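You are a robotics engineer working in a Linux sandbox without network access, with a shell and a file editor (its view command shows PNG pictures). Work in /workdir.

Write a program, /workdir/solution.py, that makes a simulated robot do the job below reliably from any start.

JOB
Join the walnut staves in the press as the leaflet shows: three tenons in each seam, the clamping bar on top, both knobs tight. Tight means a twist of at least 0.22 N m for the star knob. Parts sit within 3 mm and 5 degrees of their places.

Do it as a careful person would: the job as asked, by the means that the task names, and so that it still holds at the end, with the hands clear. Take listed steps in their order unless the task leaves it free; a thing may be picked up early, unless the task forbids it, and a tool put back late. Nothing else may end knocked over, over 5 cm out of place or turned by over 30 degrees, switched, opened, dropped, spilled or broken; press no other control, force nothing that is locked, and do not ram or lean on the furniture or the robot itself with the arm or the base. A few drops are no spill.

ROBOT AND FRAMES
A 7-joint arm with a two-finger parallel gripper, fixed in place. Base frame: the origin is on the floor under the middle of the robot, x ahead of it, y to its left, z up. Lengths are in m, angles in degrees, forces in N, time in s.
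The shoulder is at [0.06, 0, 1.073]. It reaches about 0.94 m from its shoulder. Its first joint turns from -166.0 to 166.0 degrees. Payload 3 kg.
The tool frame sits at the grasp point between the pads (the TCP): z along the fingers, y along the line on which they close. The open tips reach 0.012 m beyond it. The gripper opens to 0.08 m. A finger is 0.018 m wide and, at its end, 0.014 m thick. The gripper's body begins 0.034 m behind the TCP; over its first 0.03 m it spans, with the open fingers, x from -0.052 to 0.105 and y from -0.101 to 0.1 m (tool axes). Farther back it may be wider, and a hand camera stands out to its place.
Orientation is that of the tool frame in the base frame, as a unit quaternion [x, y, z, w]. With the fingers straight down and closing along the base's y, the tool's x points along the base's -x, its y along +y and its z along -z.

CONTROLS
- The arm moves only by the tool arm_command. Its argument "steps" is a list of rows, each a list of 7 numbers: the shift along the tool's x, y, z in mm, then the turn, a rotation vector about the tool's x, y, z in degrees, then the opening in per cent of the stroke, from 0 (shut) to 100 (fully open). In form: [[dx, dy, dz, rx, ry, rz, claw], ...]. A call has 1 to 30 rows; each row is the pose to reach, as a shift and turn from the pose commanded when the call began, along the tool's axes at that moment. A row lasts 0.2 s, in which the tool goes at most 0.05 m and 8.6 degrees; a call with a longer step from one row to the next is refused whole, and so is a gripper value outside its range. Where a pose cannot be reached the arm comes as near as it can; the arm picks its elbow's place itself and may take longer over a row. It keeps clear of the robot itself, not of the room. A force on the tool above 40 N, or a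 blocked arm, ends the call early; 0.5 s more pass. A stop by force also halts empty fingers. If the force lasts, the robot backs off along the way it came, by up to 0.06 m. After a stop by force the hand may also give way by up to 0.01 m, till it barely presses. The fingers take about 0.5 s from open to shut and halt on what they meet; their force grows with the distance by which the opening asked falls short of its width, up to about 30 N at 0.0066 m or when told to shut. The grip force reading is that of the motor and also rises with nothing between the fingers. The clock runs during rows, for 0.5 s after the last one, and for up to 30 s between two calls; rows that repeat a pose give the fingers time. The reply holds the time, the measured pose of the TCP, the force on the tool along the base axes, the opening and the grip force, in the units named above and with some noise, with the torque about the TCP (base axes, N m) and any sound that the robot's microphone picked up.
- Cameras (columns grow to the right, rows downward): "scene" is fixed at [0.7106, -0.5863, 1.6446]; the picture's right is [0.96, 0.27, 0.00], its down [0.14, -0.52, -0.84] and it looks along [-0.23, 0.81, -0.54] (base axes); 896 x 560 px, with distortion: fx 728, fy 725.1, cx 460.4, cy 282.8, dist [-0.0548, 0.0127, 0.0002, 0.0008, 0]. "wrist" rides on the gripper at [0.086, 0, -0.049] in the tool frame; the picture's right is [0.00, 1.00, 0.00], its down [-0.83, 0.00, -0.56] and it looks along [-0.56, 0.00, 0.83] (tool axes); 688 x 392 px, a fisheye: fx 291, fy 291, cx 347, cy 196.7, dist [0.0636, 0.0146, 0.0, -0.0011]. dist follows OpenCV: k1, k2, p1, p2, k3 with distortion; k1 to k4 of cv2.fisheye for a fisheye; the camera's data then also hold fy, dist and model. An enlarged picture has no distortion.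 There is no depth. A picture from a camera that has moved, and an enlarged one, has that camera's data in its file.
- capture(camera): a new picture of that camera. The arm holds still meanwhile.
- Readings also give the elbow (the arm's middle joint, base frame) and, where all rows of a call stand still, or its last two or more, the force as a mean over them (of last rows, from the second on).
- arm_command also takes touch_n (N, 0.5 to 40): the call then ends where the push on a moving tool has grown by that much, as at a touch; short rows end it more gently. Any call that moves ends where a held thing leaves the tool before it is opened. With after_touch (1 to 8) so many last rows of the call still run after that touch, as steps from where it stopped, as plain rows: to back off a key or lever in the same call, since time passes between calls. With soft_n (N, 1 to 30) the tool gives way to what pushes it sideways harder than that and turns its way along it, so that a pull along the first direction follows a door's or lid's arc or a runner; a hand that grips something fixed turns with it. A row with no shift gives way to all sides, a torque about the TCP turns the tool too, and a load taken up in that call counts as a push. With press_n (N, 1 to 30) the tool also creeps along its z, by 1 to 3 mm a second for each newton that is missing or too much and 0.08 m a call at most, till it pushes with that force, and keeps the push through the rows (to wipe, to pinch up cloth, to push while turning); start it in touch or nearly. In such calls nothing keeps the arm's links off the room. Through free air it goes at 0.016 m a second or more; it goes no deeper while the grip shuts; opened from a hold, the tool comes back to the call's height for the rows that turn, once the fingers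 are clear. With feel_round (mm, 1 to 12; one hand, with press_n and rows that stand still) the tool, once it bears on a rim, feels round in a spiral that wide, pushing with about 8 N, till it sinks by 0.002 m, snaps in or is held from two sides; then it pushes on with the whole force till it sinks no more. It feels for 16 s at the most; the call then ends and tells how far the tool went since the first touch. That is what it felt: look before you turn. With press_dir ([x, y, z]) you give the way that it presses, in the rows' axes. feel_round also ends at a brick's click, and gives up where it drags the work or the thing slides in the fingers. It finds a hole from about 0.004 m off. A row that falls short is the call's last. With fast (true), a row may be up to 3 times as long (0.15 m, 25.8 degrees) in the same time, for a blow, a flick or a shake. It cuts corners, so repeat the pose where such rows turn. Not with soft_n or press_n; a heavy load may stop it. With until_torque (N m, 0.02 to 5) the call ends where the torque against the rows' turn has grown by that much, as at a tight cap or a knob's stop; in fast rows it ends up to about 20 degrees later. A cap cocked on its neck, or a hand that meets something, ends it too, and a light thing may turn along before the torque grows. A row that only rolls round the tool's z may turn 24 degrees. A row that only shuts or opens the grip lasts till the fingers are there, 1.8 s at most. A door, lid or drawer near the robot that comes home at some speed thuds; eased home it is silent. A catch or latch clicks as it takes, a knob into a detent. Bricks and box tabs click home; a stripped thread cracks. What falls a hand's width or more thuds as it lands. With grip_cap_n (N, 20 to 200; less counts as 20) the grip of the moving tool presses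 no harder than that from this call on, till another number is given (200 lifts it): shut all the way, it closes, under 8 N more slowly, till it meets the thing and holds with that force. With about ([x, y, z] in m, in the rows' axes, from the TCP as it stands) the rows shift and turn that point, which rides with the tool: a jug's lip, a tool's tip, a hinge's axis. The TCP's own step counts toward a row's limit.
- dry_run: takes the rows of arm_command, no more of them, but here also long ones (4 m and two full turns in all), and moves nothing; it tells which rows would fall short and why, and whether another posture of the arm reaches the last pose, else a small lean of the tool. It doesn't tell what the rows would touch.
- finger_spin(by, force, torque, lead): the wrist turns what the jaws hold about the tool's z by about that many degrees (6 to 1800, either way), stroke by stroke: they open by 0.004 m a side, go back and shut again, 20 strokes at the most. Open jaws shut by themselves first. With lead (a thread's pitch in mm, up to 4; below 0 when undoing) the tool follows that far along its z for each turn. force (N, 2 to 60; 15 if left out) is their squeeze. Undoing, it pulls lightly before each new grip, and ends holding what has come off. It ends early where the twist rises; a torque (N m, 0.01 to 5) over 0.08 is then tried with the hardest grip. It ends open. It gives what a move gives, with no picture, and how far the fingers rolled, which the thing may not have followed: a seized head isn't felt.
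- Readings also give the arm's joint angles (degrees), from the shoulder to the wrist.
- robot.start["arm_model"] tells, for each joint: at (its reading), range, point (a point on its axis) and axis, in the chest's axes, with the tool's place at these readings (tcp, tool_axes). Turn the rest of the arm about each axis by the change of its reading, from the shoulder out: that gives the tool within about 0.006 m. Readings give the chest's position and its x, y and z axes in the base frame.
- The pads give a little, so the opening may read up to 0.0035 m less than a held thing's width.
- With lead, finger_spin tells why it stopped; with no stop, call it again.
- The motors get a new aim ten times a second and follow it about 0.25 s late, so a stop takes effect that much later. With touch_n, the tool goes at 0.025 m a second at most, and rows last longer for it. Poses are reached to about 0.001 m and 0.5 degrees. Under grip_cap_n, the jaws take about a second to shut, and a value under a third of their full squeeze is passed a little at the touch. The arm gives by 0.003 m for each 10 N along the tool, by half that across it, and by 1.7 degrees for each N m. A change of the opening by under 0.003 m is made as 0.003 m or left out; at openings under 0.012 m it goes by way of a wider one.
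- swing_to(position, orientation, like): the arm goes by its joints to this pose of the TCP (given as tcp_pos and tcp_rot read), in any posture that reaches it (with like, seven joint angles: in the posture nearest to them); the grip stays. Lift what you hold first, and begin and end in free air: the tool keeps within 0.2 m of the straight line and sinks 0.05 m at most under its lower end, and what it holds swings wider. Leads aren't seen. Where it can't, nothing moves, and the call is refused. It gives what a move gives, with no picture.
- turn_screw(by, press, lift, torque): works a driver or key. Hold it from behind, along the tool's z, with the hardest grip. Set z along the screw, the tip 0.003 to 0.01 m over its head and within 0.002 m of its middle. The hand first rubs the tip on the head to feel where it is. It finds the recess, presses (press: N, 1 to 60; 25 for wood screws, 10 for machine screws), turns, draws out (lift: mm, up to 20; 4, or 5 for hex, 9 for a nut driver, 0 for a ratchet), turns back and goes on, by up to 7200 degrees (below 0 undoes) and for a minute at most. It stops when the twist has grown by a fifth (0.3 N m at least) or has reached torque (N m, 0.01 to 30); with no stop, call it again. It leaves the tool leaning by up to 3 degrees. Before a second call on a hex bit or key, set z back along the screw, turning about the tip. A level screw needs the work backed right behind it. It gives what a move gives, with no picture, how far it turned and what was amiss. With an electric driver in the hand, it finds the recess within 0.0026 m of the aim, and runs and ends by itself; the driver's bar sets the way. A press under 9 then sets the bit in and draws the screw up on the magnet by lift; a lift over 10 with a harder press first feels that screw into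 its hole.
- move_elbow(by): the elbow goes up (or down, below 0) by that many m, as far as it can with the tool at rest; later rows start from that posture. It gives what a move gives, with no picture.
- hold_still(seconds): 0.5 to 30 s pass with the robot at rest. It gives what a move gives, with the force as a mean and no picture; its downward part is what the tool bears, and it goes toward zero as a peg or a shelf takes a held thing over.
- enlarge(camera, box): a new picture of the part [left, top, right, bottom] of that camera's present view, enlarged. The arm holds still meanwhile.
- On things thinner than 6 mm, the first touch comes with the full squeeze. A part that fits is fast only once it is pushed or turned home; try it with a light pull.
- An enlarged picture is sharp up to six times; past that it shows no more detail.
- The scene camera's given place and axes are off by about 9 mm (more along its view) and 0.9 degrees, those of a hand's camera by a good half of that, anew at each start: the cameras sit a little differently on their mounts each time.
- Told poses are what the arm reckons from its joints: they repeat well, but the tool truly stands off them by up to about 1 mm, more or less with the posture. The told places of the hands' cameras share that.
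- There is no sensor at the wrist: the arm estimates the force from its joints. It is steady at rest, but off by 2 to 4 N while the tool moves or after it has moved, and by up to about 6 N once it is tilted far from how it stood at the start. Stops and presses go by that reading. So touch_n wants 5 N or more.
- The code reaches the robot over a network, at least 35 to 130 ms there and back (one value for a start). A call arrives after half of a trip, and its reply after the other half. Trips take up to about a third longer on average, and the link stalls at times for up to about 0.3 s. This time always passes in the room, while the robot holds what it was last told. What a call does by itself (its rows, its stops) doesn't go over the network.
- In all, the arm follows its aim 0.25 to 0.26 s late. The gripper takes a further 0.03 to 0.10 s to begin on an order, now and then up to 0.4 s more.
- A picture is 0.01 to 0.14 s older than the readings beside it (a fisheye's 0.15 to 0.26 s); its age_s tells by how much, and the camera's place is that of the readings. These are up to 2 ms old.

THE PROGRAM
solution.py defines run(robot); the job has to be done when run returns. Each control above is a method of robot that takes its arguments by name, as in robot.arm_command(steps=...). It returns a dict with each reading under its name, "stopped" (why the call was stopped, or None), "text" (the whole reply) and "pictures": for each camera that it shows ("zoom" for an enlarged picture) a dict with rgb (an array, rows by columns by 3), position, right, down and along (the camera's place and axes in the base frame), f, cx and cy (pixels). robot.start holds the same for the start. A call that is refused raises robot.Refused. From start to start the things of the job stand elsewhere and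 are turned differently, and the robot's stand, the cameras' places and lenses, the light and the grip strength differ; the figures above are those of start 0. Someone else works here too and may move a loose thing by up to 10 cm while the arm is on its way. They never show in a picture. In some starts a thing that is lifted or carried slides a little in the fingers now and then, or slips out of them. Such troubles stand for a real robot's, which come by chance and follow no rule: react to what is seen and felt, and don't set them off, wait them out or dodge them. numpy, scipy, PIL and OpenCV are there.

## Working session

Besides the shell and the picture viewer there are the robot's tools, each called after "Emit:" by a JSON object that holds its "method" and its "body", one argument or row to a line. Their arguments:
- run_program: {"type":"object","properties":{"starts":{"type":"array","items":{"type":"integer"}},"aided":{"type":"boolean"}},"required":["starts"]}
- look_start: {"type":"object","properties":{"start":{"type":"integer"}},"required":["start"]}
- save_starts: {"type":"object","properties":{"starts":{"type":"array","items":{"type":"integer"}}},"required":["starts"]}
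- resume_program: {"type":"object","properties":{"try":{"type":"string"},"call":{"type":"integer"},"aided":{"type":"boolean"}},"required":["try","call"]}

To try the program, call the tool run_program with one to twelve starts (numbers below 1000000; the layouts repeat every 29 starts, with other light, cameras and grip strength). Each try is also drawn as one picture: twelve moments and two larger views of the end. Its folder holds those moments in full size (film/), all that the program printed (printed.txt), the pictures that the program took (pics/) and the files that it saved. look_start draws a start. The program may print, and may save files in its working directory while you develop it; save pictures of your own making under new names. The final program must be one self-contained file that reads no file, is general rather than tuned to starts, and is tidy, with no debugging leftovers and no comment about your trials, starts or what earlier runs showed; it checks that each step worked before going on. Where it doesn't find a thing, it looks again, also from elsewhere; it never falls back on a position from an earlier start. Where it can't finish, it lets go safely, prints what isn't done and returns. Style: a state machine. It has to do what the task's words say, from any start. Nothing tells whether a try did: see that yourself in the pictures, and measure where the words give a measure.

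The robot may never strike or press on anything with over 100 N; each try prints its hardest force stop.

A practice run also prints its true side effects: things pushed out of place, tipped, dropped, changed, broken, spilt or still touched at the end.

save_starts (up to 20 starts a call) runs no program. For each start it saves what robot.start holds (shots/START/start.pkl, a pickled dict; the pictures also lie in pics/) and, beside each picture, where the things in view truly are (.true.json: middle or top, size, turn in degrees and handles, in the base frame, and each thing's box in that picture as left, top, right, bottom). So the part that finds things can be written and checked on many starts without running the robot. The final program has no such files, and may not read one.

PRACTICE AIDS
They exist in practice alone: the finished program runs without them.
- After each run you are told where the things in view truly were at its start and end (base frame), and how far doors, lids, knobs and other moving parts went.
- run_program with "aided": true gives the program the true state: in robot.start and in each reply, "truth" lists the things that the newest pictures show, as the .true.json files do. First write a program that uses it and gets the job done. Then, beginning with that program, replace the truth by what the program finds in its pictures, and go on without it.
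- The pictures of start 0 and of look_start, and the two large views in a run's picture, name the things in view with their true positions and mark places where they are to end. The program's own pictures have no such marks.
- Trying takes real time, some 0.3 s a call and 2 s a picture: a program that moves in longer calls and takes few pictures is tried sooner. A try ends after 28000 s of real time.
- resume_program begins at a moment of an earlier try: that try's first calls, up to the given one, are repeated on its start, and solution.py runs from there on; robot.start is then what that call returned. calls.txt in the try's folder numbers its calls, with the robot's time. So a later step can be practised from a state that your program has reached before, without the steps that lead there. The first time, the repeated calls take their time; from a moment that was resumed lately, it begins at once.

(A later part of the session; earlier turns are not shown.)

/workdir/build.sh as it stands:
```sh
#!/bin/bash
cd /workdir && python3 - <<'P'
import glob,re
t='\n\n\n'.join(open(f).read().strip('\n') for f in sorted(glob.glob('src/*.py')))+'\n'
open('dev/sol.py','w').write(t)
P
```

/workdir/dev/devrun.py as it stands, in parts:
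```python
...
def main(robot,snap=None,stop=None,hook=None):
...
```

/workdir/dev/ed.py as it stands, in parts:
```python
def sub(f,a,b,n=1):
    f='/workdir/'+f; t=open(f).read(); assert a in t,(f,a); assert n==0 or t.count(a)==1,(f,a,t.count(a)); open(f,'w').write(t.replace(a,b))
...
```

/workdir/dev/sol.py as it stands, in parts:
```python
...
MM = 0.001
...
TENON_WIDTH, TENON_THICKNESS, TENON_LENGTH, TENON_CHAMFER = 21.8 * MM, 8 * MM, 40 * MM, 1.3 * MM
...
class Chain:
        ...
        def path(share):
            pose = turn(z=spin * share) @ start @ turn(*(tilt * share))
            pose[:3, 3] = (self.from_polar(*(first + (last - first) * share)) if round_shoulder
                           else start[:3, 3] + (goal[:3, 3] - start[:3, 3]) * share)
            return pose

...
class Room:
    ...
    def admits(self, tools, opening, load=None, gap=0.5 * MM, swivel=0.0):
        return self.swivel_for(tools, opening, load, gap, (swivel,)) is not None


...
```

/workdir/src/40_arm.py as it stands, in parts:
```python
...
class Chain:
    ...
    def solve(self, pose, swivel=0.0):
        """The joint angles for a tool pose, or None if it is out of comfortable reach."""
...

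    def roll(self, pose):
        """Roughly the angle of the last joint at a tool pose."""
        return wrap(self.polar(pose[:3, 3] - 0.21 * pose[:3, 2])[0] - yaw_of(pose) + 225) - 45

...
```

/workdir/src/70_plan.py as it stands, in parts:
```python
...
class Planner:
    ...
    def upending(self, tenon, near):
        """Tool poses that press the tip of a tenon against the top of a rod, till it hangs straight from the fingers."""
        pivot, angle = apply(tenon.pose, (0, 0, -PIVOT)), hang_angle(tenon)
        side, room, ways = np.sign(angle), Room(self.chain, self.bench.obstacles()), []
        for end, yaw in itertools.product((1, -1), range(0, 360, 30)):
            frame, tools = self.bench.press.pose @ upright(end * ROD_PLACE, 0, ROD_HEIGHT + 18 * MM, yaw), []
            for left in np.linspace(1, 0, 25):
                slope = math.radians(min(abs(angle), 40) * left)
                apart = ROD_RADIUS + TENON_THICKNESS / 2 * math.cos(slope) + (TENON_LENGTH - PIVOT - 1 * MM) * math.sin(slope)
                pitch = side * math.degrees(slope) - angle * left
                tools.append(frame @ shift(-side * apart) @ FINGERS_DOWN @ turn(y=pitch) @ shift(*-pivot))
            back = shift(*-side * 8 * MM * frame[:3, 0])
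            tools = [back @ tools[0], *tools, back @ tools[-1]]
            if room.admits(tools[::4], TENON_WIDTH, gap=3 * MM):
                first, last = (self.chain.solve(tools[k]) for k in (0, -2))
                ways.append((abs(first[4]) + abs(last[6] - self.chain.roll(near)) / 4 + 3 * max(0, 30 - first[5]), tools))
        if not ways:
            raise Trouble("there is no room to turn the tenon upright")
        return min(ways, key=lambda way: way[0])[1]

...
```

```bash
cd /workdir; cat src/60_bench.py
```

```text
# ---------------------------------------------------------------- the bench and what is on it


class Kind:
    """A sort of part: its shape, size, colour, and the turn about its upright after which it looks the same."""

    def __init__(self, name, shape, size, material, period=180.0):
        self.name, self.shape, self.material, self.period = name, shape, material, period
        self.length, self.width, self.height = size
        self.is_long = self.length > 4 * self.width
        self.centre = shift(z=shape.point[:, 2].min() / 2)
        self.turned_over = self.centre @ turn(y=180) @ inverse(self.centre)


STAVE_SIZE = (STAVE_LENGTH, STAVE_THICKNESS, STAVE_HEIGHT)
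FIRST_STAVE = Kind("first outer stave", stave_shape(), STAVE_SIZE, walnut)
INNER_STAVE = Kind("inner stave", stave_shape(), STAVE_SIZE, walnut)
LAST_STAVE = Kind("last outer stave", stave_shape(mortised=False), STAVE_SIZE, walnut)
MORTISED_STAVE = Kind("stave with mortises", stave_shape(), STAVE_SIZE, walnut)
TENON = Kind("tenon", tenon_shape(), (TENON_WIDTH, TENON_THICKNESS, TENON_LENGTH), beech)
BAR = Kind("bar", bar_shape(), (BAR_LENGTH, BAR_WIDTH, BAR_HEIGHT), maple)
KNOB = Kind("knob", knob_shape(), (34 * MM, 34 * MM, KNOB_HEIGHT), orange, 60.0)
RACK = Kind("rack", rack_shape(), (RACK_LENGTH, RACK_WIDTH, RACK_HEIGHT), maple)
STAVES = (FIRST_STAVE, INNER_STAVE, LAST_STAVE, MORTISED_STAVE)
PLAIN = (LAST_STAVE, BAR)

# The bench and its surroundings in the press's frame, whose y points away from the robot.
BENCH_LOW, BENCH_HIGH = np.array([-0.6, -0.25]), np.array([0.6, 0.385])
SURROUNDINGS = np.array([((-1.5, -0.27, -0.5), (0.62, 0.6, -PRESS_HEIGHT)),    # the top
                         ((-1.5, -0.27, -0.5), (-0.68, 0.6, 0.05)),            # things on the next bench
                         ((-1.5, 0.35, -0.5), (1.5, 0.6, 1.5)),                # the wall and the window
                         ((0.65, -0.03, -0.5), (1.2, 0.6, 1.0))])              # the extractor
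LEAFLET_LINE = shift(0, 0.165, -PRESS_HEIGHT) @ turn(x=LEAFLET_RISE)


class Part(Body):
    """A part of some kind. One that has fallen may lie in any way, and keeps the views in which it was found."""

    def __init__(self, kind, pose, sightings=()):
        super().__init__(kind.shape, pose)
        self.kind, self.sightings = kind, sightings

    def become(self, kind):
        self.kind, self.shape = kind, kind.shape

    def middle(self):
        return self.pose @ shift(z=-self.kind.height / 2)

    def outline(self, margin=0.0):
        return box_points(self.middle(), np.array([self.kind.length, self.kind.width, self.kind.height]) / 2 + margin)


def obstacle(pose, boxes):
    """A body that is only kept clear of."""
    shape = Shape()
    shape.bulk = np.array(boxes)
    return Body(shape, pose)


STANDING = (20 * MM, 20 * MM, 0.4 * MM, 0.08, 0.08, 10.0)
IN_HAND = (5 * MM, 0.5 * MM, 3 * MM, 1.0, 2.0, 1.0)
GOOD_FIT = 0.55


def fit_standing(part, views, others, doubt=4 * MM, tolerance=0.6 * MM):
    """Fits a part that stands on a level surface to the views; tells how well it then agrees with them."""
    turning = min(math.degrees(doubt / part.shape.radius), part.kind.period / 4)
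    search(part, views, (doubt, doubt, 0, 0, 0, turning), others)
    if part.kind.is_long:
        refine({part: (part.pose.copy(), STANDING)}, views, others, reaches=(2 * MM,))
        search(part, views, (3 * doubt, 0, 0, 0, 0, 0), others)
    refine({part: (part.pose.copy(), STANDING)}, views, others)
    return quality_of(part, views, others, tolerance)


def fit_freely(part, views, others):
    """Fits a part that may lie in any way to the views."""
    turning = math.degrees(1 * MM / part.shape.radius)
    search(part, views, (1 * MM,) * 3 + (turning,) * 3, others)
    refine({part: (part.pose.copy(), (3 * MM,) * 3 + (5.0,) * 3)}, views, others)


def fit_in_hand(part, view):
    """Fits a held part, which may have slid between the pads, to a view; tells whether that has worked.

    Where the view shows neither an end nor a mortise of a long part, the grip is taken to be where it was along it.
    """
    before = part.pose
    slides = itertools.product((0, 6, -6, 12, -12), (0, 5, 10, -5, 15), (0, 7, -7, 15, -15, 24, -24))
    for along, down, pitch in sorted(slides, key=np.linalg.norm):
        part.pose = shift(along * MM, 0, down * MM) @ turn(y=pitch) @ before
        search(part, [view], in_own_axes((2 * MM, 0.4 * MM, 1.5 * MM, 0.3, 1.5, 0.3), part.pose))
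        refine({part: (part.pose.copy(), in_own_axes(IN_HAND, part.pose))}, [view])
        share, count = agreement(part, [view])
        marks_share, marks = agreement(part, [view], tags=["end", "mortise"])
        if part.kind.is_long and marks < 8:
            part.pose = part.pose @ shift(inverse(part.pose)[0, 3] - inverse(before)[0, 3])
        if share > 0.75 and count > 20 and (marks < 8 or marks_share > 0.7):
            return True
    part.pose = before
    return False


def quality_of(part, views, others, tolerance=0.6 * MM):
    """How well the views confirm a part's pose, from 0 to 1. Its ends have to be confirmed as well."""
    share, count = agreement(part, views, others, tolerance=tolerance)
    end_share, end_count = agreement(part, views, others, ["end"], 1.5 * tolerance)
    return min(share * min(1.0, count / (0.15 * len(part.shape.point))), end_share + 0.2 if end_count > 3 else 1.0)


def colour_share(part, views, others):
    """How much of what the views show at a part's place has the colour of its material."""
    size = np.array([part.kind.length, part.kind.width, part.kind.height])
    points = np.vstack([box_points(part.middle(), size * inset) for inset in (0.2, 0.35)])
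    shares = np.concatenate([sample(colour_image(view, part.kind.material), view.pixels(points[None]))[0, view.sees(points, others)]
                             for view in views])
    return shares.mean() if len(shares) else 0.0


def find_parts(kind, count, views, frame, half, known):
    """Up to count parts of a kind that stand on the bench within half of the frame, the clearest first."""
    top = TABLE + kind.height
    plan = Plan(views, kind.material, frame, half, (top - 0.5 * kind.height, top))
    for body in known:
        plan.blank(body)
    found = []
    for _ in range(count):
        trials = []
        for pose in plan.rectangles(kind.length, kind.width, 4, kind.period):
            part = Part(kind, pose)
            quality = fit_standing(part, views, [*known, *found], tolerance=1 * MM)
            trials.append((1.0 if kind is KNOB else quality, part))
            if trials[-1][0] > 0.85:
                break
        quality, part = max(trials, key=lambda trial: trial[0], default=(0, None))
        if quality < GOOD_FIT:
            break
        found.append(part)
        plan.blank(part)
    return found


def silhouette(kind, view, spot, known):
    """The outline pixels of what has a kind of part's colour near a spot."""
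    reach = (kind.shape.radius + 0.015) * view.scale(spot)
    near = [outline for outline in patches(view, kind.material, known)
            if np.linalg.norm(outline.mean(axis=0) - view.pixels(spot)) < reach]
    return [pixel for outline in near if cv2.contourArea(outline) > 0.2 * cv2.contourArea(near[0]) for pixel in outline]


def find_fallen(kind, spot, views, known, others):
    """A part of a kind that lies in any way near a spot, or None. It is fitted to its silhouettes, then to its edges."""
    ways, points = circle(1.0, 16).T, apply(inverse(kind.centre), kind.shape.point[::2])
    outlines = [silhouette(kind, view, spot, known) for view in views]
    if not all(outlines):
        return None
    extents = [(np.array(outline) @ ways).max(axis=0) for outline in outlines]
    scales = [view.scale(spot) * MM for view in views]

    def misfit(twist, start):
        placed = apply(start @ from_twist(twist), points)
        return np.concatenate([((view.pixels(placed) @ ways).max(axis=0) - extent) / scale
                               for view, extent, scale in zip(views, extents, scales)])

    fits = []
    for yaw, tilt in itertools.product(range(0, 180, 30), ((0, 0), (90, 0), (45, 0), (-45, 0), (0, 45), (0, -45))):
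        start = upright(*spot, yaw) @ turn(*tilt)
        fit = least_squares(misfit, np.zeros(6), x_scale=[MM] * 3 + [3] * 3, loss="soft_l1", max_nfev=20, args=[start])
        pose = start @ from_twist(fit.x) @ inverse(kind.centre)
        fits.append((fit.cost, Part(kind, pose if pose[2, 2] > 0 else pose @ kind.turned_over, views)))
    parts = []
    for _, part in sorted(fits, key=lambda fit: fit[0]):
        if len(parts) < 6 and all(np.abs(np.sum(part.pose * other.pose, axis=0)[:3]).min() < 0.99 for other in parts):
            parts.append(part)
    for part in parts:
        fit_freely(part, views, others)
    part = max(parts, key=lambda part: quality_of(part, views, others, 0.3 * MM))
    return part if quality_of(part, views, others) > GOOD_FIT and colour_share(part, views, others) > 0.5 else None


def brightness(view, points):
    return sample(view.contrast_image(0.7), view.pixels(points))[..., 0]


def mortise_darkness(stave, views, others):
    """How much darker than the wood a stave's top is at the places of mortises (as a logarithm)."""
    places = MORTISE_PITCH * np.arange(-1, 2)[:, None] + np.array([0, 4, -4, 25, -25]) * MM
    points = apply(stave.pose, places[..., None] * [1, 0, 0])
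    steps = []
    for view in views:
        light = brightness(view, points)
        seen = view.sees(points.reshape(-1, 3) + 1 * MM * UP, others).reshape(places.shape).all(axis=1)
        steps += list((light[:, 3:].mean(axis=1) - light[:, :3].mean(axis=1))[seen])
    return float(np.median(steps)) if steps else math.nan


def tick_points(stave, lower):
    """Sample points across the places of a stave's six upper or lower chalk ticks: tick, height, offset."""
    side, place, height, offset = np.meshgrid((1, -1), (-1, 0, 1), np.linspace(3, 10, 8), np.linspace(-4, 4, 41), indexing="ij")
    points = np.stack([place * MORTISE_PITCH + offset * MM, side * STAVE_THICKNESS / 2,
                       height * MM - STAVE_HEIGHT if lower else -height * MM], axis=-1)
    return apply(stave.pose, points.reshape(6, 8, 41, 3))


def tick_ratios(stave, view, others):
    """For each upper chalk tick that the view shows clearly, how the tick below it compares."""
    ratios = []
    for pair in zip(tick_points(stave, False), tick_points(stave, True)):
        if all(view.sees(points[::7, ::20].reshape(-1, 3), [stave, *others]).all() for points in pair):
            profiles = [brightness(view, points).mean(axis=0) for points in pair]
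            upper, lower = (np.max(profile[12:29] - (profile[4:21] + profile[20:37]) / 2) for profile in profiles)
            if upper > 0.05:
                ratios.append(lower / upper)
    return ratios


def job_steps():
    """The parts in the leaflet's order, each with its place in the press's frame."""
    steps = []
    for level, kind in enumerate((FIRST_STAVE, INNER_STAVE, INNER_STAVE, LAST_STAVE), 1):
        top = level * STAVE_HEIGHT
        steps.append((kind, shift(z=top)))
        if kind is not LAST_STAVE:
            steps += [(TENON, shift(place * MORTISE_PITCH, 0, top + TENON_OUT)) for place in (-1, 0, 1)]
    steps.append((BAR, shift(z=top + BAR_HEIGHT)))
    return steps + [(KNOB, shift(end * ROD_PLACE, 0, ROD_HEIGHT + KNOB_HEIGHT - KNOB_CATCH)) for end in (-1, 1)]


KNOB_CATCH = 7.5 * MM
STEPS = job_steps()
BAR_STEP = len(STEPS) - 3


class Bench:
    """What is known of the things on the bench. The built parts are in the order of the steps."""

    def __init__(self, press, shoulder):
        self.press = press
        self.leaflet = None
        self.back = obstacle(press.pose @ LEAFLET_LINE, [((-0.6, 0, -0.12), (0.6, LEAFLET_HEIGHT, 0.015))])
        self.surroundings = obstacle(press.pose, SURROUNDINGS)
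        self.robot = obstacle(shift(*shoulder), [((-0.2, -0.13, -0.6), (0.11, 0.13, 0.12))])
        self.rack = self.held = None
        self.loose, self.built = [], []

    def things(self, *without):
        things = [self.press, self.leaflet, self.rack, *self.loose, *self.built]
        return [thing for thing in things if thing is not None and thing not in without]

    def obstacles(self, *without):
        """All that the arm has to keep clear of; while the leaflet is not found, it may be anywhere along the back."""
        fixed = [self.surroundings, self.robot] + ([] if self.leaflet else [self.back])
        return [thing for thing in fixed if thing not in without] + self.things(*without)

    def in_view(self, *without):
        """All that may hide something from a camera."""
        return self.things(*without) + [part for part in [self.held] if part not in (None, *without)]

    def lookalikes(self, kind):
        """The known things that have a kind of part's colour, or pictures of it."""
        alike = [thing for thing in self.things(self.press, self.leaflet) if thing.kind.material is kind.material]
        return alike + [self.leaflet or self.back] + ([self.press] if kind.material is maple else [])

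    def missing(self):
        """The parts that are still needed, and neither on the bench nor in the hand."""
        needed = collections.Counter(kind for kind, _ in STEPS[len(self.built):])
        return needed - collections.Counter(part.kind for part in (*self.loose, self.held) if part)

    def in_rack(self, part):
        return (part.kind is TENON and self.rack is not None and lean_of(part.pose) < 10
                and min(np.linalg.norm((self.rack.pose @ slot - part.pose)[:3, 3]) for slot in RACK_SLOTS) < 0.012)

    def forget(self, part):
        """Strikes off a thing that is not where it was; the rack goes with its tenons."""
        gone = [other for other in self.loose if other is part or part is self.rack and self.in_rack(other)]
        self.loose = [other for other in self.loose if other not in gone]
        if part is self.rack:
            self.rack = None

    def take(self, part, tool, flip):
        self.loose.remove(part)
        self.held, part.held, part.pose, part.sightings = part, True, inverse(tool) @ part.pose @ flip, ()

    def put(self, tool, among):
        """The held part comes to stand upright where it is, among the loose or the built parts."""
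        part, pose = self.held, tool @ self.held.pose
        height = pose[2, 3] if among is self.built else TABLE + part.kind.height
        self.held, part.held, part.pose = None, False, upright(*pose[:2, 3], height, yaw_of(pose))
        among.append(part)

    def local(self, pose):
        return inverse(self.press.pose) @ pose

    def support(self):
        """The newest stave, with the place that it should have."""
        staves = [(part, place) for part, (kind, place) in zip(self.built, STEPS) if kind in STAVES]
        return staves[-1] if staves else (self.press, np.eye(4))

    def turns(self):
        """The steps that are still to do, by the kind of part that they take."""
        turns = {}
        for step in range(len(self.built), len(STEPS)):
            turns.setdefault(STEPS[step][0], []).append(step)
        return turns

    def foreseen(self, step, *without):
        """The obstacles that there will be when a step is due."""
        turns = self.turns()
        gone = [part for part in self.loose if turns.get(part.kind, [step])[-1] < step]
        coming = [Part(kind, self.press.pose @ place) for kind, place in STEPS[len(self.built):step]]
        return self.obstacles(*gone, *without) + coming

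    def on_top(self, points, margin=0.0):
        """Whether all the points lie over the bench top, that far from its edges."""
        points = apply(inverse(self.press.pose), points)[..., :2]
        return bool(np.all((points > BENCH_LOW + margin) & (points < BENCH_HIGH - margin)))
```

```bash
cd /workdir; cat src/75_look.py; cat dev/stub.py; cat dev/devrun.py; ls dev; cat dev/t_flat.py
```

```text
# ---------------------------------------------------------------- looking about

VIEW_SLACK = (0.3 * MM,) * 3 + (0.03,) * 3


def find_press(arm, eyes):
    """Swings the hand round at a safe height till the wrist camera shows the press; gives it and that view."""
    chain, shape = arm.chain, press_shape()
    first = chain.polar(arm.pose[:3, 3])[0]
    for distance, offset in itertools.product((0.64, 0.52), (0, -40, 40, -80, 80, -120, 120)):
        bearing = first + offset
        spot = upright(*chain.from_polar(bearing, distance, TABLE), bearing)
        station = eyes.facing(spot[:3, 3], 0.55, bearing + 180, 28 if distance > 0.6 else 16)
        if abs(bearing) > 150 or chain.solve(station) is None:
            continue
        arm.run_freely(chain.sweep(arm.pose, station, round_shoulder=True), rest=3)
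        arm.set_elbow(0.0)
        view = eyes.shoot(box_points(spot, (0.35, 0.3, 0)))
        plan = Plan([view], maple, spot, (0.45, 0.6), [TABLE + PRESS_HEIGHT], 3 * MM)
        for pose in plan.rectangles(PRESS_LENGTH, PRESS_WIDTH, 3):
            press = Body(shape, pose)
            search(press, [view], (6 * MM, 6 * MM, 3 * MM, 0.2, 0.2, 1.5))
            refine({press: (press.pose.copy(), (20 * MM, 20 * MM, 5 * MM, 0.08, 0.08, 10.0))}, [view])
            share, count = agreement(press, [view], tolerance=1.5 * MM)
            if share > 0.7 and count > 0.3 * len(shape.point):
                press.pose = upright(*press.pose[:2, 3], TABLE + PRESS_HEIGHT, yaw_of(press.pose))
                if apply(inverse(press.pose), chain.shoulder)[1] > 0:
                    press.pose = press.pose @ turn(z=180)
                return press, view
    raise Trouble("the press was not found")


class Lookout:
    """Takes the wrist camera to where it sees well, and keeps what is known of the bench up to date."""

    def __init__(self, arm, eyes, planner):
        self.arm, self.eyes, self.planner, self.bench = arm, eyes, planner, planner.bench

    def view_from(self, station, points):
        self.arm.travel(self.planner.route(self.arm, station))
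        return self.eyes.shoot(points)

    def stations(self, target, distances, yaws, slants):
        """The tool poses with room about them, from which the wrist camera faces a target."""
        room = Room(self.arm.chain, self.bench.obstacles())
        for distance, yaw, slant in itertools.product(distances, yaws, slants):
            tool = self.eyes.facing(target, distance, yaw, slant)
            if room.admits([tool], Arm.FULL_OPENING, self.bench.held, gap=0.015):
                yield tool

    def outward(self, target, *offsets):
        """The hand's yaws at which the wrist camera looks away from the robot at a target, or aslant of that."""
        return self.arm.chain.polar(target)[0] + 180 + np.array(offsets)

    def calibrate(self, far_view):
        """Finds the camera's true mount, and the press's pose, from pictures of the press."""
        press, eyes, chain, views = self.bench.press, self.eyes, self.arm.chain, [far_view]
        stations = [press.pose @ upright(0, 0, 0.35, yaw) @ FINGERS_DOWN for yaw in (0, 90, 180, 270)]
        for station in sorted((tool for tool in stations if chain.solve(tool) is not None), key=chain.roll):
            self.arm.travel(self.planner.route(self.arm, station))
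            views += [eyes.shoot(box_points(press.pose @ shift(end * 0.11), (0.1, 0.055, 0.01))) for end in (1, -1)]
        for view in views:
            lock_on(view, press, (9 * MM, 9 * MM, 6 * MM, 0.4, 0.4, 0.8))
        refine({press: (press.pose.copy(), (15 * MM, 15 * MM, 0.5 * MM, 0.05, 0.05, 2.0))}, views,
               reaches=(3 * MM, 1.5 * MM, 1 * MM, 0.6 * MM), mount=eyes.mount, slack=VIEW_SLACK)
        if min(agreement(press, [view])[0] for view in views[1:]) < 0.65:
            eyes.mount.error = np.eye(4)
            raise Trouble("the pictures of the press do not agree")

    def survey(self):
        """Checks all loose things against new pictures and finds those that are missing, from other sides if need be."""
        bench, views = self.bench, []
        for back, aslant, slants in ((0.0, 0, (28, 20, 12, 36, 44)), (0.08, 45, (14, 22, 30, 40)), (-0.08, -45, (22, 14, 30, 40))):
            spots = [bench.press.pose @ shift(along, back, -PRESS_HEIGHT) for along in np.linspace(-0.42, 0.42, 5)]
            for spot in spots[::1 if bench.local(self.arm.pose)[0, 3] < 0 else -1]:
                yaws = self.outward(spot[:3, 3], aslant, aslant / 2, 0)
                for station in itertools.islice(self.stations(spot[:3, 3], (0.55, 0.65), yaws, slants), 1):
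                    views.append(self.view_from(station, box_points(spot, (0.22, 0.25, 0.03))))
            self.find_leaflet(views)
            self.take_stock(views)
            for stave in [part for part in bench.loose if part.kind is MORTISED_STAVE]:
                self.identify(stave)
            if bench.rack:
                self.inspect_rack()
            for kind in bench.missing():
                if sum(count for other, count in bench.missing().items() if other.material is kind.material) < 3:
                    self.look_for_fallen(kind, views)
            if not bench.missing():
                return

    def find_leaflet(self, views):
        """The leaflet leans at the back of the bench, where the hand has to keep clear of it."""
        bench, trials = self.bench, []
        if bench.leaflet and agreement(bench.leaflet, views, bench.in_view(bench.leaflet), tolerance=2 * MM)[0] > 0.5:
            return
        shape = leaflet_shape()
        for along in np.arange(-0.42, 0.43, 0.035):
            leaflet = Body(shape, bench.press.pose @ shift(along) @ LEAFLET_LINE)
            near = sorted(views, key=lambda view: -view.sees(apply(leaflet.pose, shape.point)).sum())[:2]
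            search(leaflet, near, (12 * MM, 4 * MM, 7 * MM, 0.2, 1.5, 0.9))
            refine({leaflet: (leaflet.pose.copy(), (20 * MM,) * 3 + (1.0, 3.0, 3.0))}, near, reaches=(5 * MM, 3 * MM))
            trials.append((agreement(leaflet, near, tolerance=2 * MM)[0], leaflet))
        share, leaflet = max(trials, key=lambda trial: trial[0])
        bench.leaflet = leaflet if share > 0.5 else None

    def take_stock(self, views):
        bench = self.bench
        for part in [part for part in (*bench.loose, bench.rack) if part and part.kind is not TENON and not part.sightings]:
            others = bench.in_view(part)
            in_sight = agreement(part, views, others)[1] > 0.2 * len(part.shape.point)
            if in_sight and fit_standing(part, views, others, doubt=2 * MM, tolerance=1 * MM) < GOOD_FIT:
                bench.forget(part)
        missing, area = bench.missing(), (bench.press.pose @ shift(0, 0.06), (0.62, 0.33))
        staves = sum(missing[kind] for kind in STAVES) - sum(part.kind is MORTISED_STAVE for part in bench.loose)
        found = find_parts(LAST_STAVE, staves, views, *area, bench.in_view())
        bench.loose += found
        for stave in found:
            if mortise_darkness(stave, views, bench.in_view(stave)) > 0.25:
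                stave.become(MORTISED_STAVE)
                fit_standing(stave, views, bench.in_view(stave), doubt=2 * MM)
        if not bench.rack:
            bench.rack = next(iter(find_parts(RACK, 1, views, *area, bench.in_view())), None)
        for kind in (BAR, KNOB):
            bench.loose += find_parts(kind, missing[kind], views, *area, bench.in_view())

    def identify(self, stave):
        """Chalk ticks mark the edges that have mortises: an inner stave has them along its lower edge too."""
        middle, ratios = stave.middle()[:3, 3], []
        blocks = [(thing.pose, thing.shape.solids) for thing in self.bench.things()]
        ticks = tick_points(stave, True)[:, 0, 20]
        yaws = [yaw_of(stave.pose) + side + aslant for aslant in (0, 30, -30, 55, -55) for side in (90, -90)]
        stations = list(self.stations(middle, (0.3, 0.4), yaws, (36, 24, 48)))
        stations.sort(key=lambda tool: behind_blocks((tool @ self.eyes.mount.pose)[:3, 3], ticks, blocks).sum())
        for _ in range(4):
            if not stations:
                break
            view = self.view_from(stations[0], stave.outline(0.005))
            stations = [tool for tool in stations if np.linalg.norm(tool[:3, 3] - stations[0][:3, 3]) > 0.1]
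            if fit_standing(stave, [view], self.bench.in_view(stave), doubt=3 * MM) < GOOD_FIT:
                break
            ratios += tick_ratios(stave, view, self.bench.in_view(stave))
            if len(ratios) >= 2 and not 0.25 < np.median(ratios) < 0.55:
                stave.become(INNER_STAVE if np.median(ratios) > 0.4 else FIRST_STAVE)
                return
        self.bench.forget(stave)

    def inspect_rack(self):
        """Finds which way round the rack stands and which of its slots hold a tenon."""
        bench, trials = self.bench, []
        middle = bench.rack.pose[:3, 3]
        stations = self.stations(middle, (0.26, 0.36, 0.46), self.outward(middle, 0, 40, -40), (18, 28, 8, 40))
        views = [self.view_from(station, bench.rack.outline(0.02)) for station in itertools.islice(stations, 1)]
        pose = bench.rack.pose
        bench.forget(bench.rack)
        for yaw in (0, 90):
            rack = Part(RACK, pose @ turn(z=yaw))
            tenons = [Part(TENON, rack.pose @ slot) for slot in RACK_SLOTS]
            trials.append((fit_standing(rack, views, bench.in_view() + tenons), rack))
        quality, rack = max(trials, key=lambda trial: trial[0])
        if quality > GOOD_FIT:
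            tenons = [Part(TENON, rack.pose @ slot) for slot in RACK_SLOTS]
            bench.rack = rack
            bench.loose += tenons
            for tenon in tenons:
                others = bench.in_view(tenon)
                if (colour_share(tenon, views, others) < 0.6
                        or fit_standing(tenon, views, others, doubt=0.7 * MM, tolerance=0.4 * MM) < GOOD_FIT):
                    bench.forget(tenon)

    def look_for_fallen(self, kind, views):
        """Takes a close look, from two sides, at the largest patches of a part's colour that nothing known explains."""
        bench, spots = self.bench, []
        for view in views:
            for outline in patches(view, kind.material, bench.lookalikes(kind))[:4]:
                spot = view.surface_at(outline.mean(axis=0), bench.things()) + 5 * MM * UP
                area = cv2.contourArea(outline) / view.scale(spot) ** 2
                if bench.on_top(spot) and area > 0.4 * kind.length * kind.width:
                    spots.append((area, spot))
        spots = [spot for _, spot in sorted(spots, key=lambda pair: -pair[0])]
        for _ in range(3):
            if not spots:
                return
            spot, reach = spots[0], kind.shape.radius + 0.015
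            spots = [other for other in spots if np.linalg.norm(other - spot) > reach]
            close = [self.view_from(station, box_points(shift(*spot), reach)) for station in self.two_sides(spot, reach)]
            part = len(close) == 2 and find_fallen(kind, spot, close, bench.lookalikes(kind), bench.in_view())
            if part:
                bench.loose.append(part)
                return

    def two_sides(self, spot, reach):
        """Two stations from which the camera sees all within reach of a spot, as unhidden as may be and well apart."""
        blocks = [(thing.pose, thing.shape.solids) for thing in self.bench.things()]
        about = box_points(shift(*spot), (reach / 3, reach / 3, 0.004))
        yaws = self.outward(spot, 0, 40, -40, 80, -80, 120, -120, 180)
        stations = list(self.stations(spot, reach + np.array([0.16, 0.28]), yaws, (30, 15)))
        eyes = [(tool @ self.eyes.mount.pose)[:3, 3] for tool in stations]
        cost = [behind_blocks(eye, about, blocks).mean() + np.linalg.norm(eye - spot) for eye in eyes]

        def pair_cost(pair):
            apart = np.linalg.norm(unit(eyes[pair[0]] - spot) - unit(eyes[pair[1]] - spot))
            return cost[pair[0]] + cost[pair[1]] - min(apart, 0.65)

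        return [stations[k] for k in min(itertools.combinations(range(len(stations)), 2), key=pair_cost, default=())]

    def end_views(self, part, yaw):
        """Close views of both ends of a long part, if possible with the hand at the given yaw."""
        ends = [part.pose @ shift(side * (part.kind.length / 2 - 0.012)) for side in (1, -1)]
        views = []
        for end in sorted(ends, key=lambda end: np.linalg.norm((end - self.arm.pose)[:3, 3])):
            stations = self.stations(end[:3, 3], (0.22, 0.3, 0.4), yaw + np.array([0, 90, -90, 180]), (22, 34, 10))
            views += [self.view_from(station, box_points(end, (0.04, 0.035, 0.02))) for station in itertools.islice(stations, 1)]
        return views

    def confirm(self, part, views):
        """Measures a loose part from close above it, with any other views. Tells whether it is still about where it was."""
        bench, before = self.bench, part.pose.copy()
        views, others = [*views, self.eyes.shoot(part.outline(0.012))], bench.in_view(part)
        if part.sightings:
            fit_freely(part, [*part.sightings, *views], others)
        else:
            fit_standing(part, views, others, doubt=3 * MM)
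        if quality_of(part, views, others) < GOOD_FIT:
            part.pose = before
            return False
        if bench.in_rack(part):
            for other in [bench.rack, *(other for other in bench.loose if other is not part and bench.in_rack(other))]:
                other.pose = shift(*(part.pose[:2, 3] - before[:2, 3])) @ other.pose
        return True

    def measure_load(self, *more_points):
        """Measures how the held part lies between the fingers; gives the view, which also holds the other points."""
        outline = self.bench.held.outline(0.004)
        outline[:, 0] = np.clip(outline[:, 0], -0.04, 0.075)
        view = self.eyes.shoot(np.vstack([apply(self.arm.pose, outline), *more_points]))
        fit_in_hand(self.bench.held, view)
        return view

    def measure_built(self, part, seat):
        """Measures a part that has been set in the press, from another side if need be; tells whether it is seated.

        One that is seen to stand higher keeps that pose, with the view as its sighting.
        """
        others, prior = self.bench.in_view(part), (3 * MM, 3 * MM, 1.5 * MM, 0.5, 0.5, 1.0)
        stations = self.stations(seat[:3, 3], (0.25, 0.35), self.outward(seat[:3, 3], 0, 45, -45), (22, 34, 44))
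        points = Part(part.kind, raised(seat, 0.005)).outline(0.008)
        for station in itertools.chain([None], itertools.islice(stations, 2)):
            view = self.eyes.shoot(points) if station is None else self.view_from(station, points)
            trials = []
            for height in np.linspace(0, SEAT_DEPTH[part.kind], 1 if station is None else 5):
                part.pose = raised(seat, height)
                search(part, [view], (1 * MM,) * 3 + (0.3,) * 3, others)
                refine({part: (part.pose.copy(), prior)}, [view], others)
                trials.append((quality_of(part, [view], others), part.pose))
            quality, part.pose = max(trials, key=lambda trial: trial[0])
            if quality > GOOD_FIT and colour_share(part, [view], others) > 0.2:
                if np.all(np.abs(twist_of(inverse(seat) @ part.pose)) < (6 * MM, 3 * MM, 4.5 * MM, 4, 4, 4)):
                    part.sightings = ()
                    return True
                part.sightings, seen = [view], part.pose
            part.pose = seat
        if part.sightings:
            part.pose = seen
        return not part.sightings and colour_share(part, [view], others) > 0.7

    def measure_knob(self, knob, place):
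        """Measures the height and the turn of a knob on its rod; tells whether it is there."""
        others, trials = self.bench.in_view(knob), []
        view = self.eyes.shoot(knob.outline(0.008))
        for yaw in (0, 20, 40):
            trial = Part(KNOB, upright(*(self.bench.press.pose @ place)[:2, 3], knob.pose[2, 3], yaw_of(knob.pose) + yaw))
            search(trial, [view], (0.7 * MM, 0.7 * MM, 1.5 * MM, 0, 0, 6.0), others)
            refine({trial: (trial.pose.copy(), (1 * MM, 1 * MM, 3 * MM, 0.1, 0.1, 20.0))}, [view], others)
            trials.append((quality_of(trial, [view], others), trial.pose))
        quality, pose = max(trials, key=lambda trial: trial[0])
        if quality > GOOD_FIT:
            knob.pose = pose
        return quality > GOOD_FIT
import sys; sys.path.insert(0,'/workdir/dev')
def run(robot):
    import devrun; devrun.main(robot,stop=lambda job,name: job.troubles>=3)
"""dev harness: logging, snapshots, resume"""
import sys,os,io,pickle,time,traceback,functools
import numpy as np, cv2
import rec, sol, dbg
from sol import *
from dbg import mm, overlay
KINDS={k.name:k for k in vars(sol).values() if isinstance(k,Kind)}
LOG=open('log.txt','w')
class G: robot=None; job=None; base=0; t=0; reply={}; depth=0; quiet=0
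def ncalls(): return G.base+len(G.robot.calls)
def log(*a): print(f'[{ncalls()} {G.t:.0f}s]',*a,file=LOG,flush=True)
class Pk(pickle.Pickler):
    def persistent_id(s,o):
        if o is G.robot: return 'robot'
        if isinstance(o,Kind): return 'K'+o.name
        if isinstance(o,Shape):
            for k in KINDS.values():
                if k.shape is o: return 'S'+k.name
class Un(pickle.Unpickler):
    def persistent_load(s,i): return G.robot if i=='robot' else KINDS[i[1:]] if i[0]=='K' else KINDS[i[1:]].shape
def loc(p):
    b=G.job.bench or getattr(G,'bench',None)
    return np.round(mm(twist_of(b.local(p) if b else p)),1)
def pos(part):
    if part.held: return 'held',np.round(mm(twist_of(G.job.errand.grip.hold@part.pose)),2)
    return loc(part.pose)
def describe(e):
    g=e.grip; tw=twist_of(inverse(turn(z=yaw_of(g.hold))@FINGERS_DOWN)@g.hold)
    if not isinstance(g,FaceGrip): return f'{e.way} {type(g).__name__} at {loc(e.part.pose)} tool {loc(g.on(e.part.pose))} tilt {180-lean_of(g.on(e.part.pose)):.0f} sw{e.swivel:.0f}/{e.goal_swivel:.0f} cost{g.cost:.1f} -> {e.goal is not None and loc(e.goal)}'
    return f'{e.way} {e.part.kind.name} at {loc(e.part.pose)} o{g.hold[0,3]*1000:.0f} d{-g.hold[2,3]*1000:.0f} p{tw[4]:.0f} l{twist_of(g.lean)[3]:.0f} open{g.opening*1000:.0f} sw{e.swivel:.0f}/{e.goal_swivel:.0f} cost{g.cost:.1f} -> {loc(e.goal)}'
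def after(owner,name,fn):
    if not hasattr(owner,name): return
    f=getattr(owner,name)
    @functools.wraps(f)
    def w(*a,**k):
        r=f(*a,**k)
        try: fn(r,*a,**k)
        except Exception: log('LOGERR',name,traceback.format_exc())
        return r
    setattr(owner,name,w)
def save(name,view,bodies,others=()):
    os.makedirs('ov',exist_ok=True); cv2.imwrite(f'ov/{ncalls()}_{name}.jpg',overlay(view,bodies,others))
def install():
    def noted(r,arm,reply):
        G.t=reply['time_s']; G.reply=reply
        if G.robot.calls and G.job and (reply['stopped'] or reply.get('heard')): log('      stop:',(reply['stopped'] or '')[:150],'heard:',reply.get('heard'),'F',reply['force'],'w',reply['width'],'at',loc(arm.pose)[:3])
    after(Arm,'note',noted)
    def shot(v,*a,**k): G.view=v
    after(Eyes,'shoot',shot)
    def bench(r,b,*a): G.bench=b
    after(Bench,'__init__',bench)
    after(Arm,'touch',lambda r,arm,*g,**k: log('    touch',np.round(mm(twist_of(inverse(g[-1])@arm.pose)),1),'F',G.reply['force'],'w',arm.width))
    after(Arm,'press',lambda r,arm,*g,**k: log('    press',k,np.round(mm(twist_of(inverse(G.job.seat_pose)@arm.pose@G.job.bench.held.pose)),1) if G.job.bench.held and G.job.seat_pose is not None else '','F',G.reply['force'],'w',arm.width))
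    after(Lookout,'calibrate',lambda r,s,v: log('    mounts',np.round(mm(twist_of(s.eyes.mount.error)),1),mm(twist_of(s.bench.press.pose))))
    after(Lookout,'find_leaflet',lambda r,s,v: log('    leaflet',s.bench.leaflet and loc(s.bench.leaflet.pose)))
    after(Lookout,'take_stock',lambda r,s,v: [log('    stock',p.kind.name,loc(p.pose),round(quality_of(p,v,s.bench.in_view(p),MM),2)) for p in [*s.bench.loose,s.bench.rack] if p and not s.bench.in_rack(p)])
    after(sol,'tick_ratios',lambda r,st,v,o: (log('    ticks',np.round(r,2)),save('id',v,[st],o)))
    after(Lookout,'inspect_rack',lambda r,s: log('    rack',s.bench.rack and loc(s.bench.rack.pose),[round(quality_of(p,[G.view],s.bench.in_view(p),0.4*MM),2) for p in s.bench.loose if p.kind is TENON]))
    def conf(r,s,p,*a): o=s.bench.in_view(p); log('    confirm',r,loc(p.pose),round(quality_of(p,[G.view],o),2)); save('confirm',G.view,[p],o)
    after(Lookout,'confirm',conf)
    def load(r,p,v): log('    load',r,pos(p)[1],np.round(agreement(p,[v]),2),'w',v.opening,*([round(hang_angle(p))] if isinstance(G.job.errand.grip,EdgeGrip) else [])); save('load',v,[p])
    after(sol,'fit_in_hand',load)
    def ends(r,s): p=s.bench.held; log('    ends',pos(p)[1],np.round(agreement(p,[G.view],s.bench.things(),'end',0.7*MM),2)); save('ends',G.view,[p],s.bench.things())
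    after(Arm,'twist_after',lambda r,arm,a: log('    twist',a,round(r,2),'w',arm.width))
    def built(r,s,p,*a): log('    built',loc(p.pose),r,round(quality_of(p,[G.view],s.bench.in_view(p)),2)); save('built',G.view,[p],s.bench.in_view(p))
    after(Lookout,'measure_built',built); after(Lookout,'measure_knob',built)
    def fallen(r,kind,spot,views,known,others):
        log('    fallen',kind.name,loc(shift(*spot))[:3],r and (loc(r.pose),round(lean_of(r.pose)),round(quality_of(r,views,others),2)))
        for i,v in enumerate(views): save(f'fallen{i}',v,[r] if r else [],others)
    after(sol,'find_fallen',fallen)
    after(Planner,'next_errand',lambda r,s: log('    errand',r and describe(r)))
    try:
        import devmore; devmore.install(sys.modules[__name__])
    except ImportError: pass
    for name,f in list(vars(Job).items()):
        if callable(f) and f.__code__.co_argcount==1 and name not in('report','check_grip'):
            def make(name,f):
                @functools.wraps(f)
                def w(s):
                    if G.depth: return f(s)
                    os.makedirs('snap',exist_ok=True)
                    with open(f'snap/{ncalls()}_{name}.pkl','wb') as o: Pk(o).dump((s,name,ncalls()))
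                    t=time.process_time(); log(name); G.depth=1
                    try: return f(s)
                    except (Trouble,G.robot.Refused) as e: log('TROUBLE',name,e); raise
                    except Exception: log('TROUBLE',traceback.format_exc()); raise
                    finally:
                        G.depth=0
                        if time.process_time()-t>6: log(f'    cpu {time.process_time()-t:.0f}s')
                        if G.stop and G.stop(s,name): raise SystemExit
                return w
            setattr(Job,name,make(name,f))
def load_snap(path):
    return Un(open(path,'rb')).load()
def main(robot,snap=None,stop=None,hook=None):
    G.robot=r=rec.Recorder(robot); G.stop=stop; install()
    try:
        if snap:
            job,name,G.base=load_snap(snap); G.job=job; job.arm.note(robot.start) if 'tcp_pos' in robot.start else None
            name=(hook and hook(job)) or name
            job.run(getattr(job,name))
        else:
            G.job=job=Job(r); job.run(job.calibrate)
    except SystemExit: print('stopped on purpose')
    except Exception: traceback.print_exc(file=sys.stdout); log(traceback.format_exc())
    finally: r.save(); print('sim time',G.t)
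__pycache__
base0.py
both.sh
cal.py
col.py
common.py
dbg.py
devrun.py
dims.py
ed.py
exp1.py
exp2.py
exp3.py
layouts.pkl
layouts.py
layouts2.py
leaf.py
lg
m0.pkl
meas0.py
meas1.py
meas2.py
meas3.py
mont.py
rec.py
rec2.pkl
show1.py
show2.py
show3.py
slides.py
snap.py
sol.py
src_v1
stats.py
stats2.py
stub.py
stub_bar.py
t_col.py
t_col2.py
t_flat.py
t_patch.py
t_plan.py
t_survey.py
t_why.py
# offline: can a flat tenon at random places be fetched?
from t_plan import *
rng=np.random.default_rng(1)
for s in map(int,sys.argv[1:]):
    out=[]
    for step in (1,6,11):
      for k in range(6):
        ch,b=world(s); 
        for i in range(step):
            kind,place=STEPS[i]; p=[q for q in b.loose if q.kind is kind][0]; b.loose.remove(p); p.pose=b.press.pose@place; b.built.append(p)
        t=[q for q in b.loose if q.kind is TENON][0]; b.loose.remove(t)
        room=Room(ch,b.obstacles(b.surroundings))
        while True:
            x,y=rng.uniform(-0.1,0.42),rng.uniform(-0.2,0.05); pose=b.press.pose@upright(x,y,-0.014,rng.uniform(0,360))@turn(x=90)
            if room.body_gap(pose,TENON.shape)>0.002: break
        t.pose=pose; t.sightings=[1]; b.loose.append(t); pl=Planner(ch,b); t0=time.time()
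        e=pl.fetch(t,step); d=None if e else pl.drag_clear(t,step); r=''
        if e:
            try:
                b.take(t,e.grip.on(t.pose),e.grip.flip); tools=pl.upending(t,e.grip.on(pose)); r=str(ch.solve(tools[0]).round())+str(round(hang_angle(t)))
                pl.route(NS(pose=raised(e.grip.on(pose),0.03),swivel=e.swivel,opening=0,width=0.022),tools[0],0)
                t.pose=shift(0,0,0.004)@turn(x=180)@turn(z=90); pl.destination(e,tools[-1]); r+=str(mm(twist_of(b.local(e.goal))).round())
            except Trouble as z: r+=str(z)
        print(s,step,f'{x:.2f} {y:.2f} gap{room.body_gap(pose,TENON.shape)*1000:.0f}',f'cost{e.grip.cost:.1f} '+r if e else f'drag {mm(twist_of(b.local(d.goal)))[:2].round()} cost{d.grip.cost:.0f}' if d else 'NONE',f'{time.time()-t0:.0f}s')
```

```bash
cd /workdir; cat dev/ed.py; cat > /tmp/e1.py <<'P'
from ed import *
sub('src/70_plan.py','''            if room.admits(tools[::4], TENON_WIDTH, gap=3 * MM):
                first, last = (self.chain.solve(tools[k]) for k in (0, -2))
                ways.append((abs(first[4]) + abs(last[6] - self.chain.roll(near)) / 4 + 3 * max(0, 30 - first[5]), tools))
''','''            checked = [*tools[::4], tools[-1]]
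            if room.admits(checked, TENON_WIDTH, gap=3 * MM):
                ways.append((max(map(self.chain.strain, checked)) + abs(self.chain.roll(tools[0]) - self.chain.roll(near)) / 360, tools))
''')
sub('src/40_arm.py','''    def roll(self, pose):
        """Roughly''','''    def strain(self, pose):
        """How near the joints are to the ends of their ranges at a pose in reach: 0 in the middles, 1 at an end."""
        return np.abs((2 * self.solve(pose) - self.low - self.high) / (self.high - self.low)).max()

    def roll(self, pose):
        """Roughly''')
P
PYTHONPATH=dev python3 /tmp/e1.py; ./build.sh; cd dev; timeout 550 python3 t_flat.py 4 10
```

```text
def sub(f,a,b,n=1):
    f='/workdir/'+f; t=open(f).read(); assert a in t,(f,a); assert n==0 or t.count(a)==1,(f,a,t.count(a)); open(f,'w').write(t.replace(a,b))
def cut(f,a,b,new=''):
    """replace from the start of a up to (not including) b; b=None -> end"""
    f='/workdir/'+f; t=open(f).read(); i=t.index(a); j=len(t) if b is None else t.index(b,i+1); open(f,'w').write(t[:i]+new+t[j:])Traceback (most recent call last):
  File "/workdir/dev/t_flat.py", line 2, in <module>
    from t_plan import *
  File "/workdir/dev/t_plan.py", line 4, in <module>
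    L=pickle.load(open('dev/layouts.pkl','rb'))
                  ~~~~^^^^^^^^^^^^^^^^^^^^^^^^
FileNotFoundError: [Errno 2] No such file or directory: 'dev/layouts.pkl'
```

```bash
cd /workdir; timeout 550 python3 dev/t_flat.py 4 10; cat dev/t_plan.py
```

```text
4 1 0.33 -0.10 gap22 drag [ 322. -116.] cost7 0s
4 1 0.01 -0.13 gap6 drag [  11. -154.] cost7 0s
4 1 0.17 -0.17 gap10 drag [ 185. -183.] cost7 0s
4 1 0.21 -0.13 gap16 cost3.0 [  43.    3.    0.  126.   54.   44. -100.]80[116.  91.  22.   0.   0.  60.] 1s
4 1 0.16 -0.07 gap2 NONE 0s
4 1 0.31 -0.15 gap9 cost3.0 [  43.    3.    0.  126.   54.   44. -100.]80[116.  91.  22.   0.   0.  60.] 1s
4 6 0.04 -0.20 gap24 cost3.0 [  43.    3.    0.  126.   54.   44. -100.]80[166. 145.  22.   0.   0.  60.] 1s
4 6 0.40 -0.16 gap30 cost3.5 [ 53.  26.   0.  86. -15. 105. -21.]-80[ 179. -148.   22.    0.    0.   30.] 1s
4 6 0.33 -0.18 gap31 cost3.0 [  43.    3.    0.  126.   54.   44. -100.]80[166. 145.  22.   0.   0.  60.] 1s
4 6 0.26 -0.16 gap23 cost3.0 [  43.    3.    0.  126.   54.   44. -100.]80[166. 145.  22.   0.   0.  60.] 1s
4 6 -0.10 -0.13 gap12 cost3.0 [  43.    3.    0.  126.   54.   44. -100.]80[166. 145.  22.   0.   0.  60.] 1s
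4 6 0.26 -0.17 gap30 cost3.0 [  43.    3.    0.  126.   54.   44. -100.]80[166. 145.  22.   0.   0.  60.] 1s
4 11 0.29 -0.05 gap4 cost3.0 [  43.    3.    0.  126.   54.   44. -100.]80[266.   5.  22.   0.   0.  60.] 1s
4 11 0.26 -0.07 gap26 cost3.5 [ 56.  19.   0.  98. -29.  91. -42.]-80[251.  35.  22.   0.   0.  60.] 1s
4 11 0.30 -0.07 gap37 cost3.0 [  43.    3.    0.  126.   54.   44. -100.]80[266.   5.  22.   0.   0.  60.] 1s
4 11 0.34 -0.17 gap32 cost3.0 [  43.    3.    0.  126.   54.   44. -100.]80[266.   5.  22.   0.   0.  60.] 1s
4 11 0.23 -0.03 gap10 cost3.7 [  37.   11.    0.  114.   52.   74. -122.]90[241.  50.  22.   0.   0.  90.] 1s
4 11 0.29 -0.09 gap52 cost3.0 [  43.    3.    0.  126.   54.   44. -100.]80[266.   5.  22.   0.   0.  60.] 1s
10 1 0.37 -0.20 gap57 cost3.0 [ 21.  12.   0. 116.  54.  30. -82.]80[-251.  -35.   22.    0.    0.   60.] 1s
10 1 0.21 0.00 gap3 NONE 0s
10 1 -0.03 -0.14 gap20 cost3.0 [ 21.  12.   0. 116.  54.  30. -82.]80[-251.  -35.   22.    0.    0.   60.] 1s
10 1 0.30 -0.07 gap17 drag [ 302. -108.] cost7 0s
10 1 -0.08 -0.15 gap8 cost4.1 [ -0.  25.   0.  92. -42.  93. -50.]-90[141.  77.  22.   0.   0.  60.] 0s
10 1 0.20 -0.16 gap18 drag [ 184. -176.] cost7 0s
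10 6 -0.08 -0.16 gap4 drag [ -37. -163.] cost7 0s
10 6 0.05 -0.18 gap41 cost3.0 [  15.   16.    0.  107.   49.   56. -103.]80[-270.   50.   22.    0.    0.   90.] 1s
10 6 0.24 -0.05 gap5 NONE 0s
10 6 0.10 -0.20 gap30 cost3.0 [ 21.  12.   0. 116.  54.  30. -82.]80[-251.  -35.   22.    0.    0.   60.] 1s
10 6 0.36 -0.12 gap17 drag [ 360. -181.] cost7 1s
10 6 0.33 -0.18 gap25 cost3.5 [ -2.  22.   0.  95. -35.  85. -52.]-80[182. 135.  22.   0.   0.  60.] 1s
10 11 0.35 -0.10 gap31 cost3.0 [  15.   16.    0.  107.   49.   56. -103.]80[-270.   50.   22.    0.    0.   90.] 1s
10 11 0.23 -0.05 gap5 drag [235. -65.] cost9 0s
10 11 0.25 -0.03 gap4 cost3.5 [ -2.  22.   0.  95. -35.  85. -52.]-80[251.  35.  22.   0.   0.  60.] 1s
10 11 0.29 -0.18 gap88 cost3.0 [ 21.  12.   0. 116.  54.  30. -82.]80[-251.  -35.   22.    0.    0.   60.] 1s
10 11 0.22 -0.14 gap32 cost3.0 [ 21.  12.   0. 116.  54.  30. -82.]80[-251.  -35.   22.    0.    0.   60.] 1s
10 11 0.39 -0.04 gap8 cost3.5 [ -2.  22.   0.  95. -35.  85. -52.]-80[251.  35.  22.   0.   0.  60.] 1s
from dbg import *
import time
from types import SimpleNamespace as NS
L=pickle.load(open('dev/layouts.pkl','rb'))
def world(s,rng=None):
    P,T=L[s]; st=pickle.load(open(f'shots/{s}/start.pkl','rb')); ch=Chain(st)
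    b=Bench(Body(press_shape(),P.copy()),ch.shoulder)
    b.leaflet=Body(leaflet_shape(),P@shift(0.06 if s==9 else -0.36,-0.009)@LEAFLET_LINE)
    ten=[t for t in T if 'tenon' in t['name']]; c=np.mean([t['centre'] for t in ten],0)
    b.rack=Part(RACK,upright(*c[:2],TABLE+RACK_HEIGHT,ten[0]['yaw'])); b.loose=[Part(TENON,b.rack.pose@k) for k in RACK_SLOTS]
    outer=[FIRST_STAVE,LAST_STAVE]
    for t in T:
        n=t['name']
        if 'tenon' in n: continue
        k=outer.pop(0) if 'outer' in n else INNER_STAVE if 'inner' in n else BAR if 'bar' in n else KNOB
        b.loose.append(Part(k,upright(*t['centre'][:2],TABLE+k.height,t['yaw'])))
    return ch,b
def describe(e,b):
    g=e.grip; tw=twist_of(inverse(turn(z=yaw_of(g.hold))@FINGERS_DOWN)@g.hold)
    d=f"{e.part.kind.name[:5]}"
    x=[f'o{g.hold[0,3]*1000:.0f}'*bool(g.hold[0,3]),f'p{tw[4]:.0f}'*bool(abs(tw[4])>1),f'l{twist_of(g.lean)[3]:.0f}'*bool(abs(twist_of(g.lean)[3])>1),f'd{-g.hold[2,3]*1000:.0f}'*bool(abs(-g.hold[2,3]-GRIP_DEPTHS[e.part.kind][0])>1e-6)]
    d+=''.join(x)+'k'*bool(abs(g.width-GRIP_WIDTH[e.part.kind])>1e-4)+f's{e.swivel:.0f}'*bool(e.swivel)+f'S{e.goal_swivel:.0f}'*bool(e.goal_swivel)
    if e.way!=SEAT:
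        a,c=b.local(e.part.pose),b.local(e.goal); d='['+d+' '+e.way+f" {a[0,3]:.2f},{a[1,3]:.2f}>{c[0,3]:.2f},{c[1,3]:.2f},{yaw_of(c):.0f}]"
    return d
def simulate(ch,b,routes=True,hook=None):
    pl=Planner(ch,b); out=[]; tool=b.press.pose@shift(0,0,0.35)@FINGERS_DOWN; t0=time.time(); rows=0; sw=0
    for n in range(30):
        if len(b.built)==len(STEPS): break
        if hook: hook(b,n)
        e=pl.next_errand()
        if not e: out.append('STUCK at '+STEPS[len(b.built)][0].name); break
        d=describe(e,b); part=e.part; k=part.kind
        try:
            if routes: r=pl.route(NS(pose=tool,swivel=sw,opening=e.grip.opening,width=0),raised(e.grip.on(part.pose),LOOK_HEIGHT[k]),e.swivel); rows+=sum(map(len,r[:3]))
            b.loose.remove(part); tool=raised(e.grip.on(part.pose),0.035); part.pose=inverse(e.grip.hold)
            goal=raised(e.goal@e.grip.hold,SEAT_DEPTH[k]+HOVER if e.way==SEAT else 0.03)
            if routes and e.way!=SLIDE:
                b.held=part; r=pl.route(NS(pose=tool,swivel=e.swivel,opening=0,width=e.grip.width),goal,e.goal_swivel); rows+=sum(map(len,r[:3])); z=r[1][0][2,3]; y=min(b.local(p)[1,3] for p in r[1])
                if z-max(goal[2,3],0.9)>0.02: d+=f'^{z:.2f}'
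        except Trouble as t:
            d+=' NOROUTE'+('-go' if part in b.loose else '-carry')+str(mm(twist_of(b.local(tool)))[:3].round())+f'{yaw_of(b.local(tool)):.0f}'+str(mm(twist_of(b.local(e.goal@e.grip.hold)))[:3].round())+f'{yaw_of(b.local(e.goal@e.grip.hold)):.0f}'
            part in b.loose and b.loose.remove(part); goal=raised(e.goal@e.grip.hold,0.05)
        b.held=None; sw=e.goal_swivel; part.pose=e.goal; (b.built if e.way==SEAT else b.loose).append(part); tool=raised(e.goal@e.grip.hold,LOOK_HEIGHT[k])
        if d!='tenon': out.append(d)
    return ' '.join(out)+f' ({time.time()-t0:.0f}s, {rows} rows)'
if __name__=='__main__':
    for s in (map(int,sys.argv[1:]) if sys.argv[1:] else range(29)):
        print(s,simulate(*world(s)),flush=True)
```

```bash
cd /workdir; ./build.sh; cat > dev/stub.py <<'P'
import sys; sys.path.insert(0,'/workdir/dev')
def run(robot):
    import devrun; devrun.main(robot,stop=lambda job,name: job.troubles>=6)
P
cp dev/stub.py solution.py; ls dev/devmore.py
```

```text
ls: cannot access 'dev/devmore.py': No such file or directory
```

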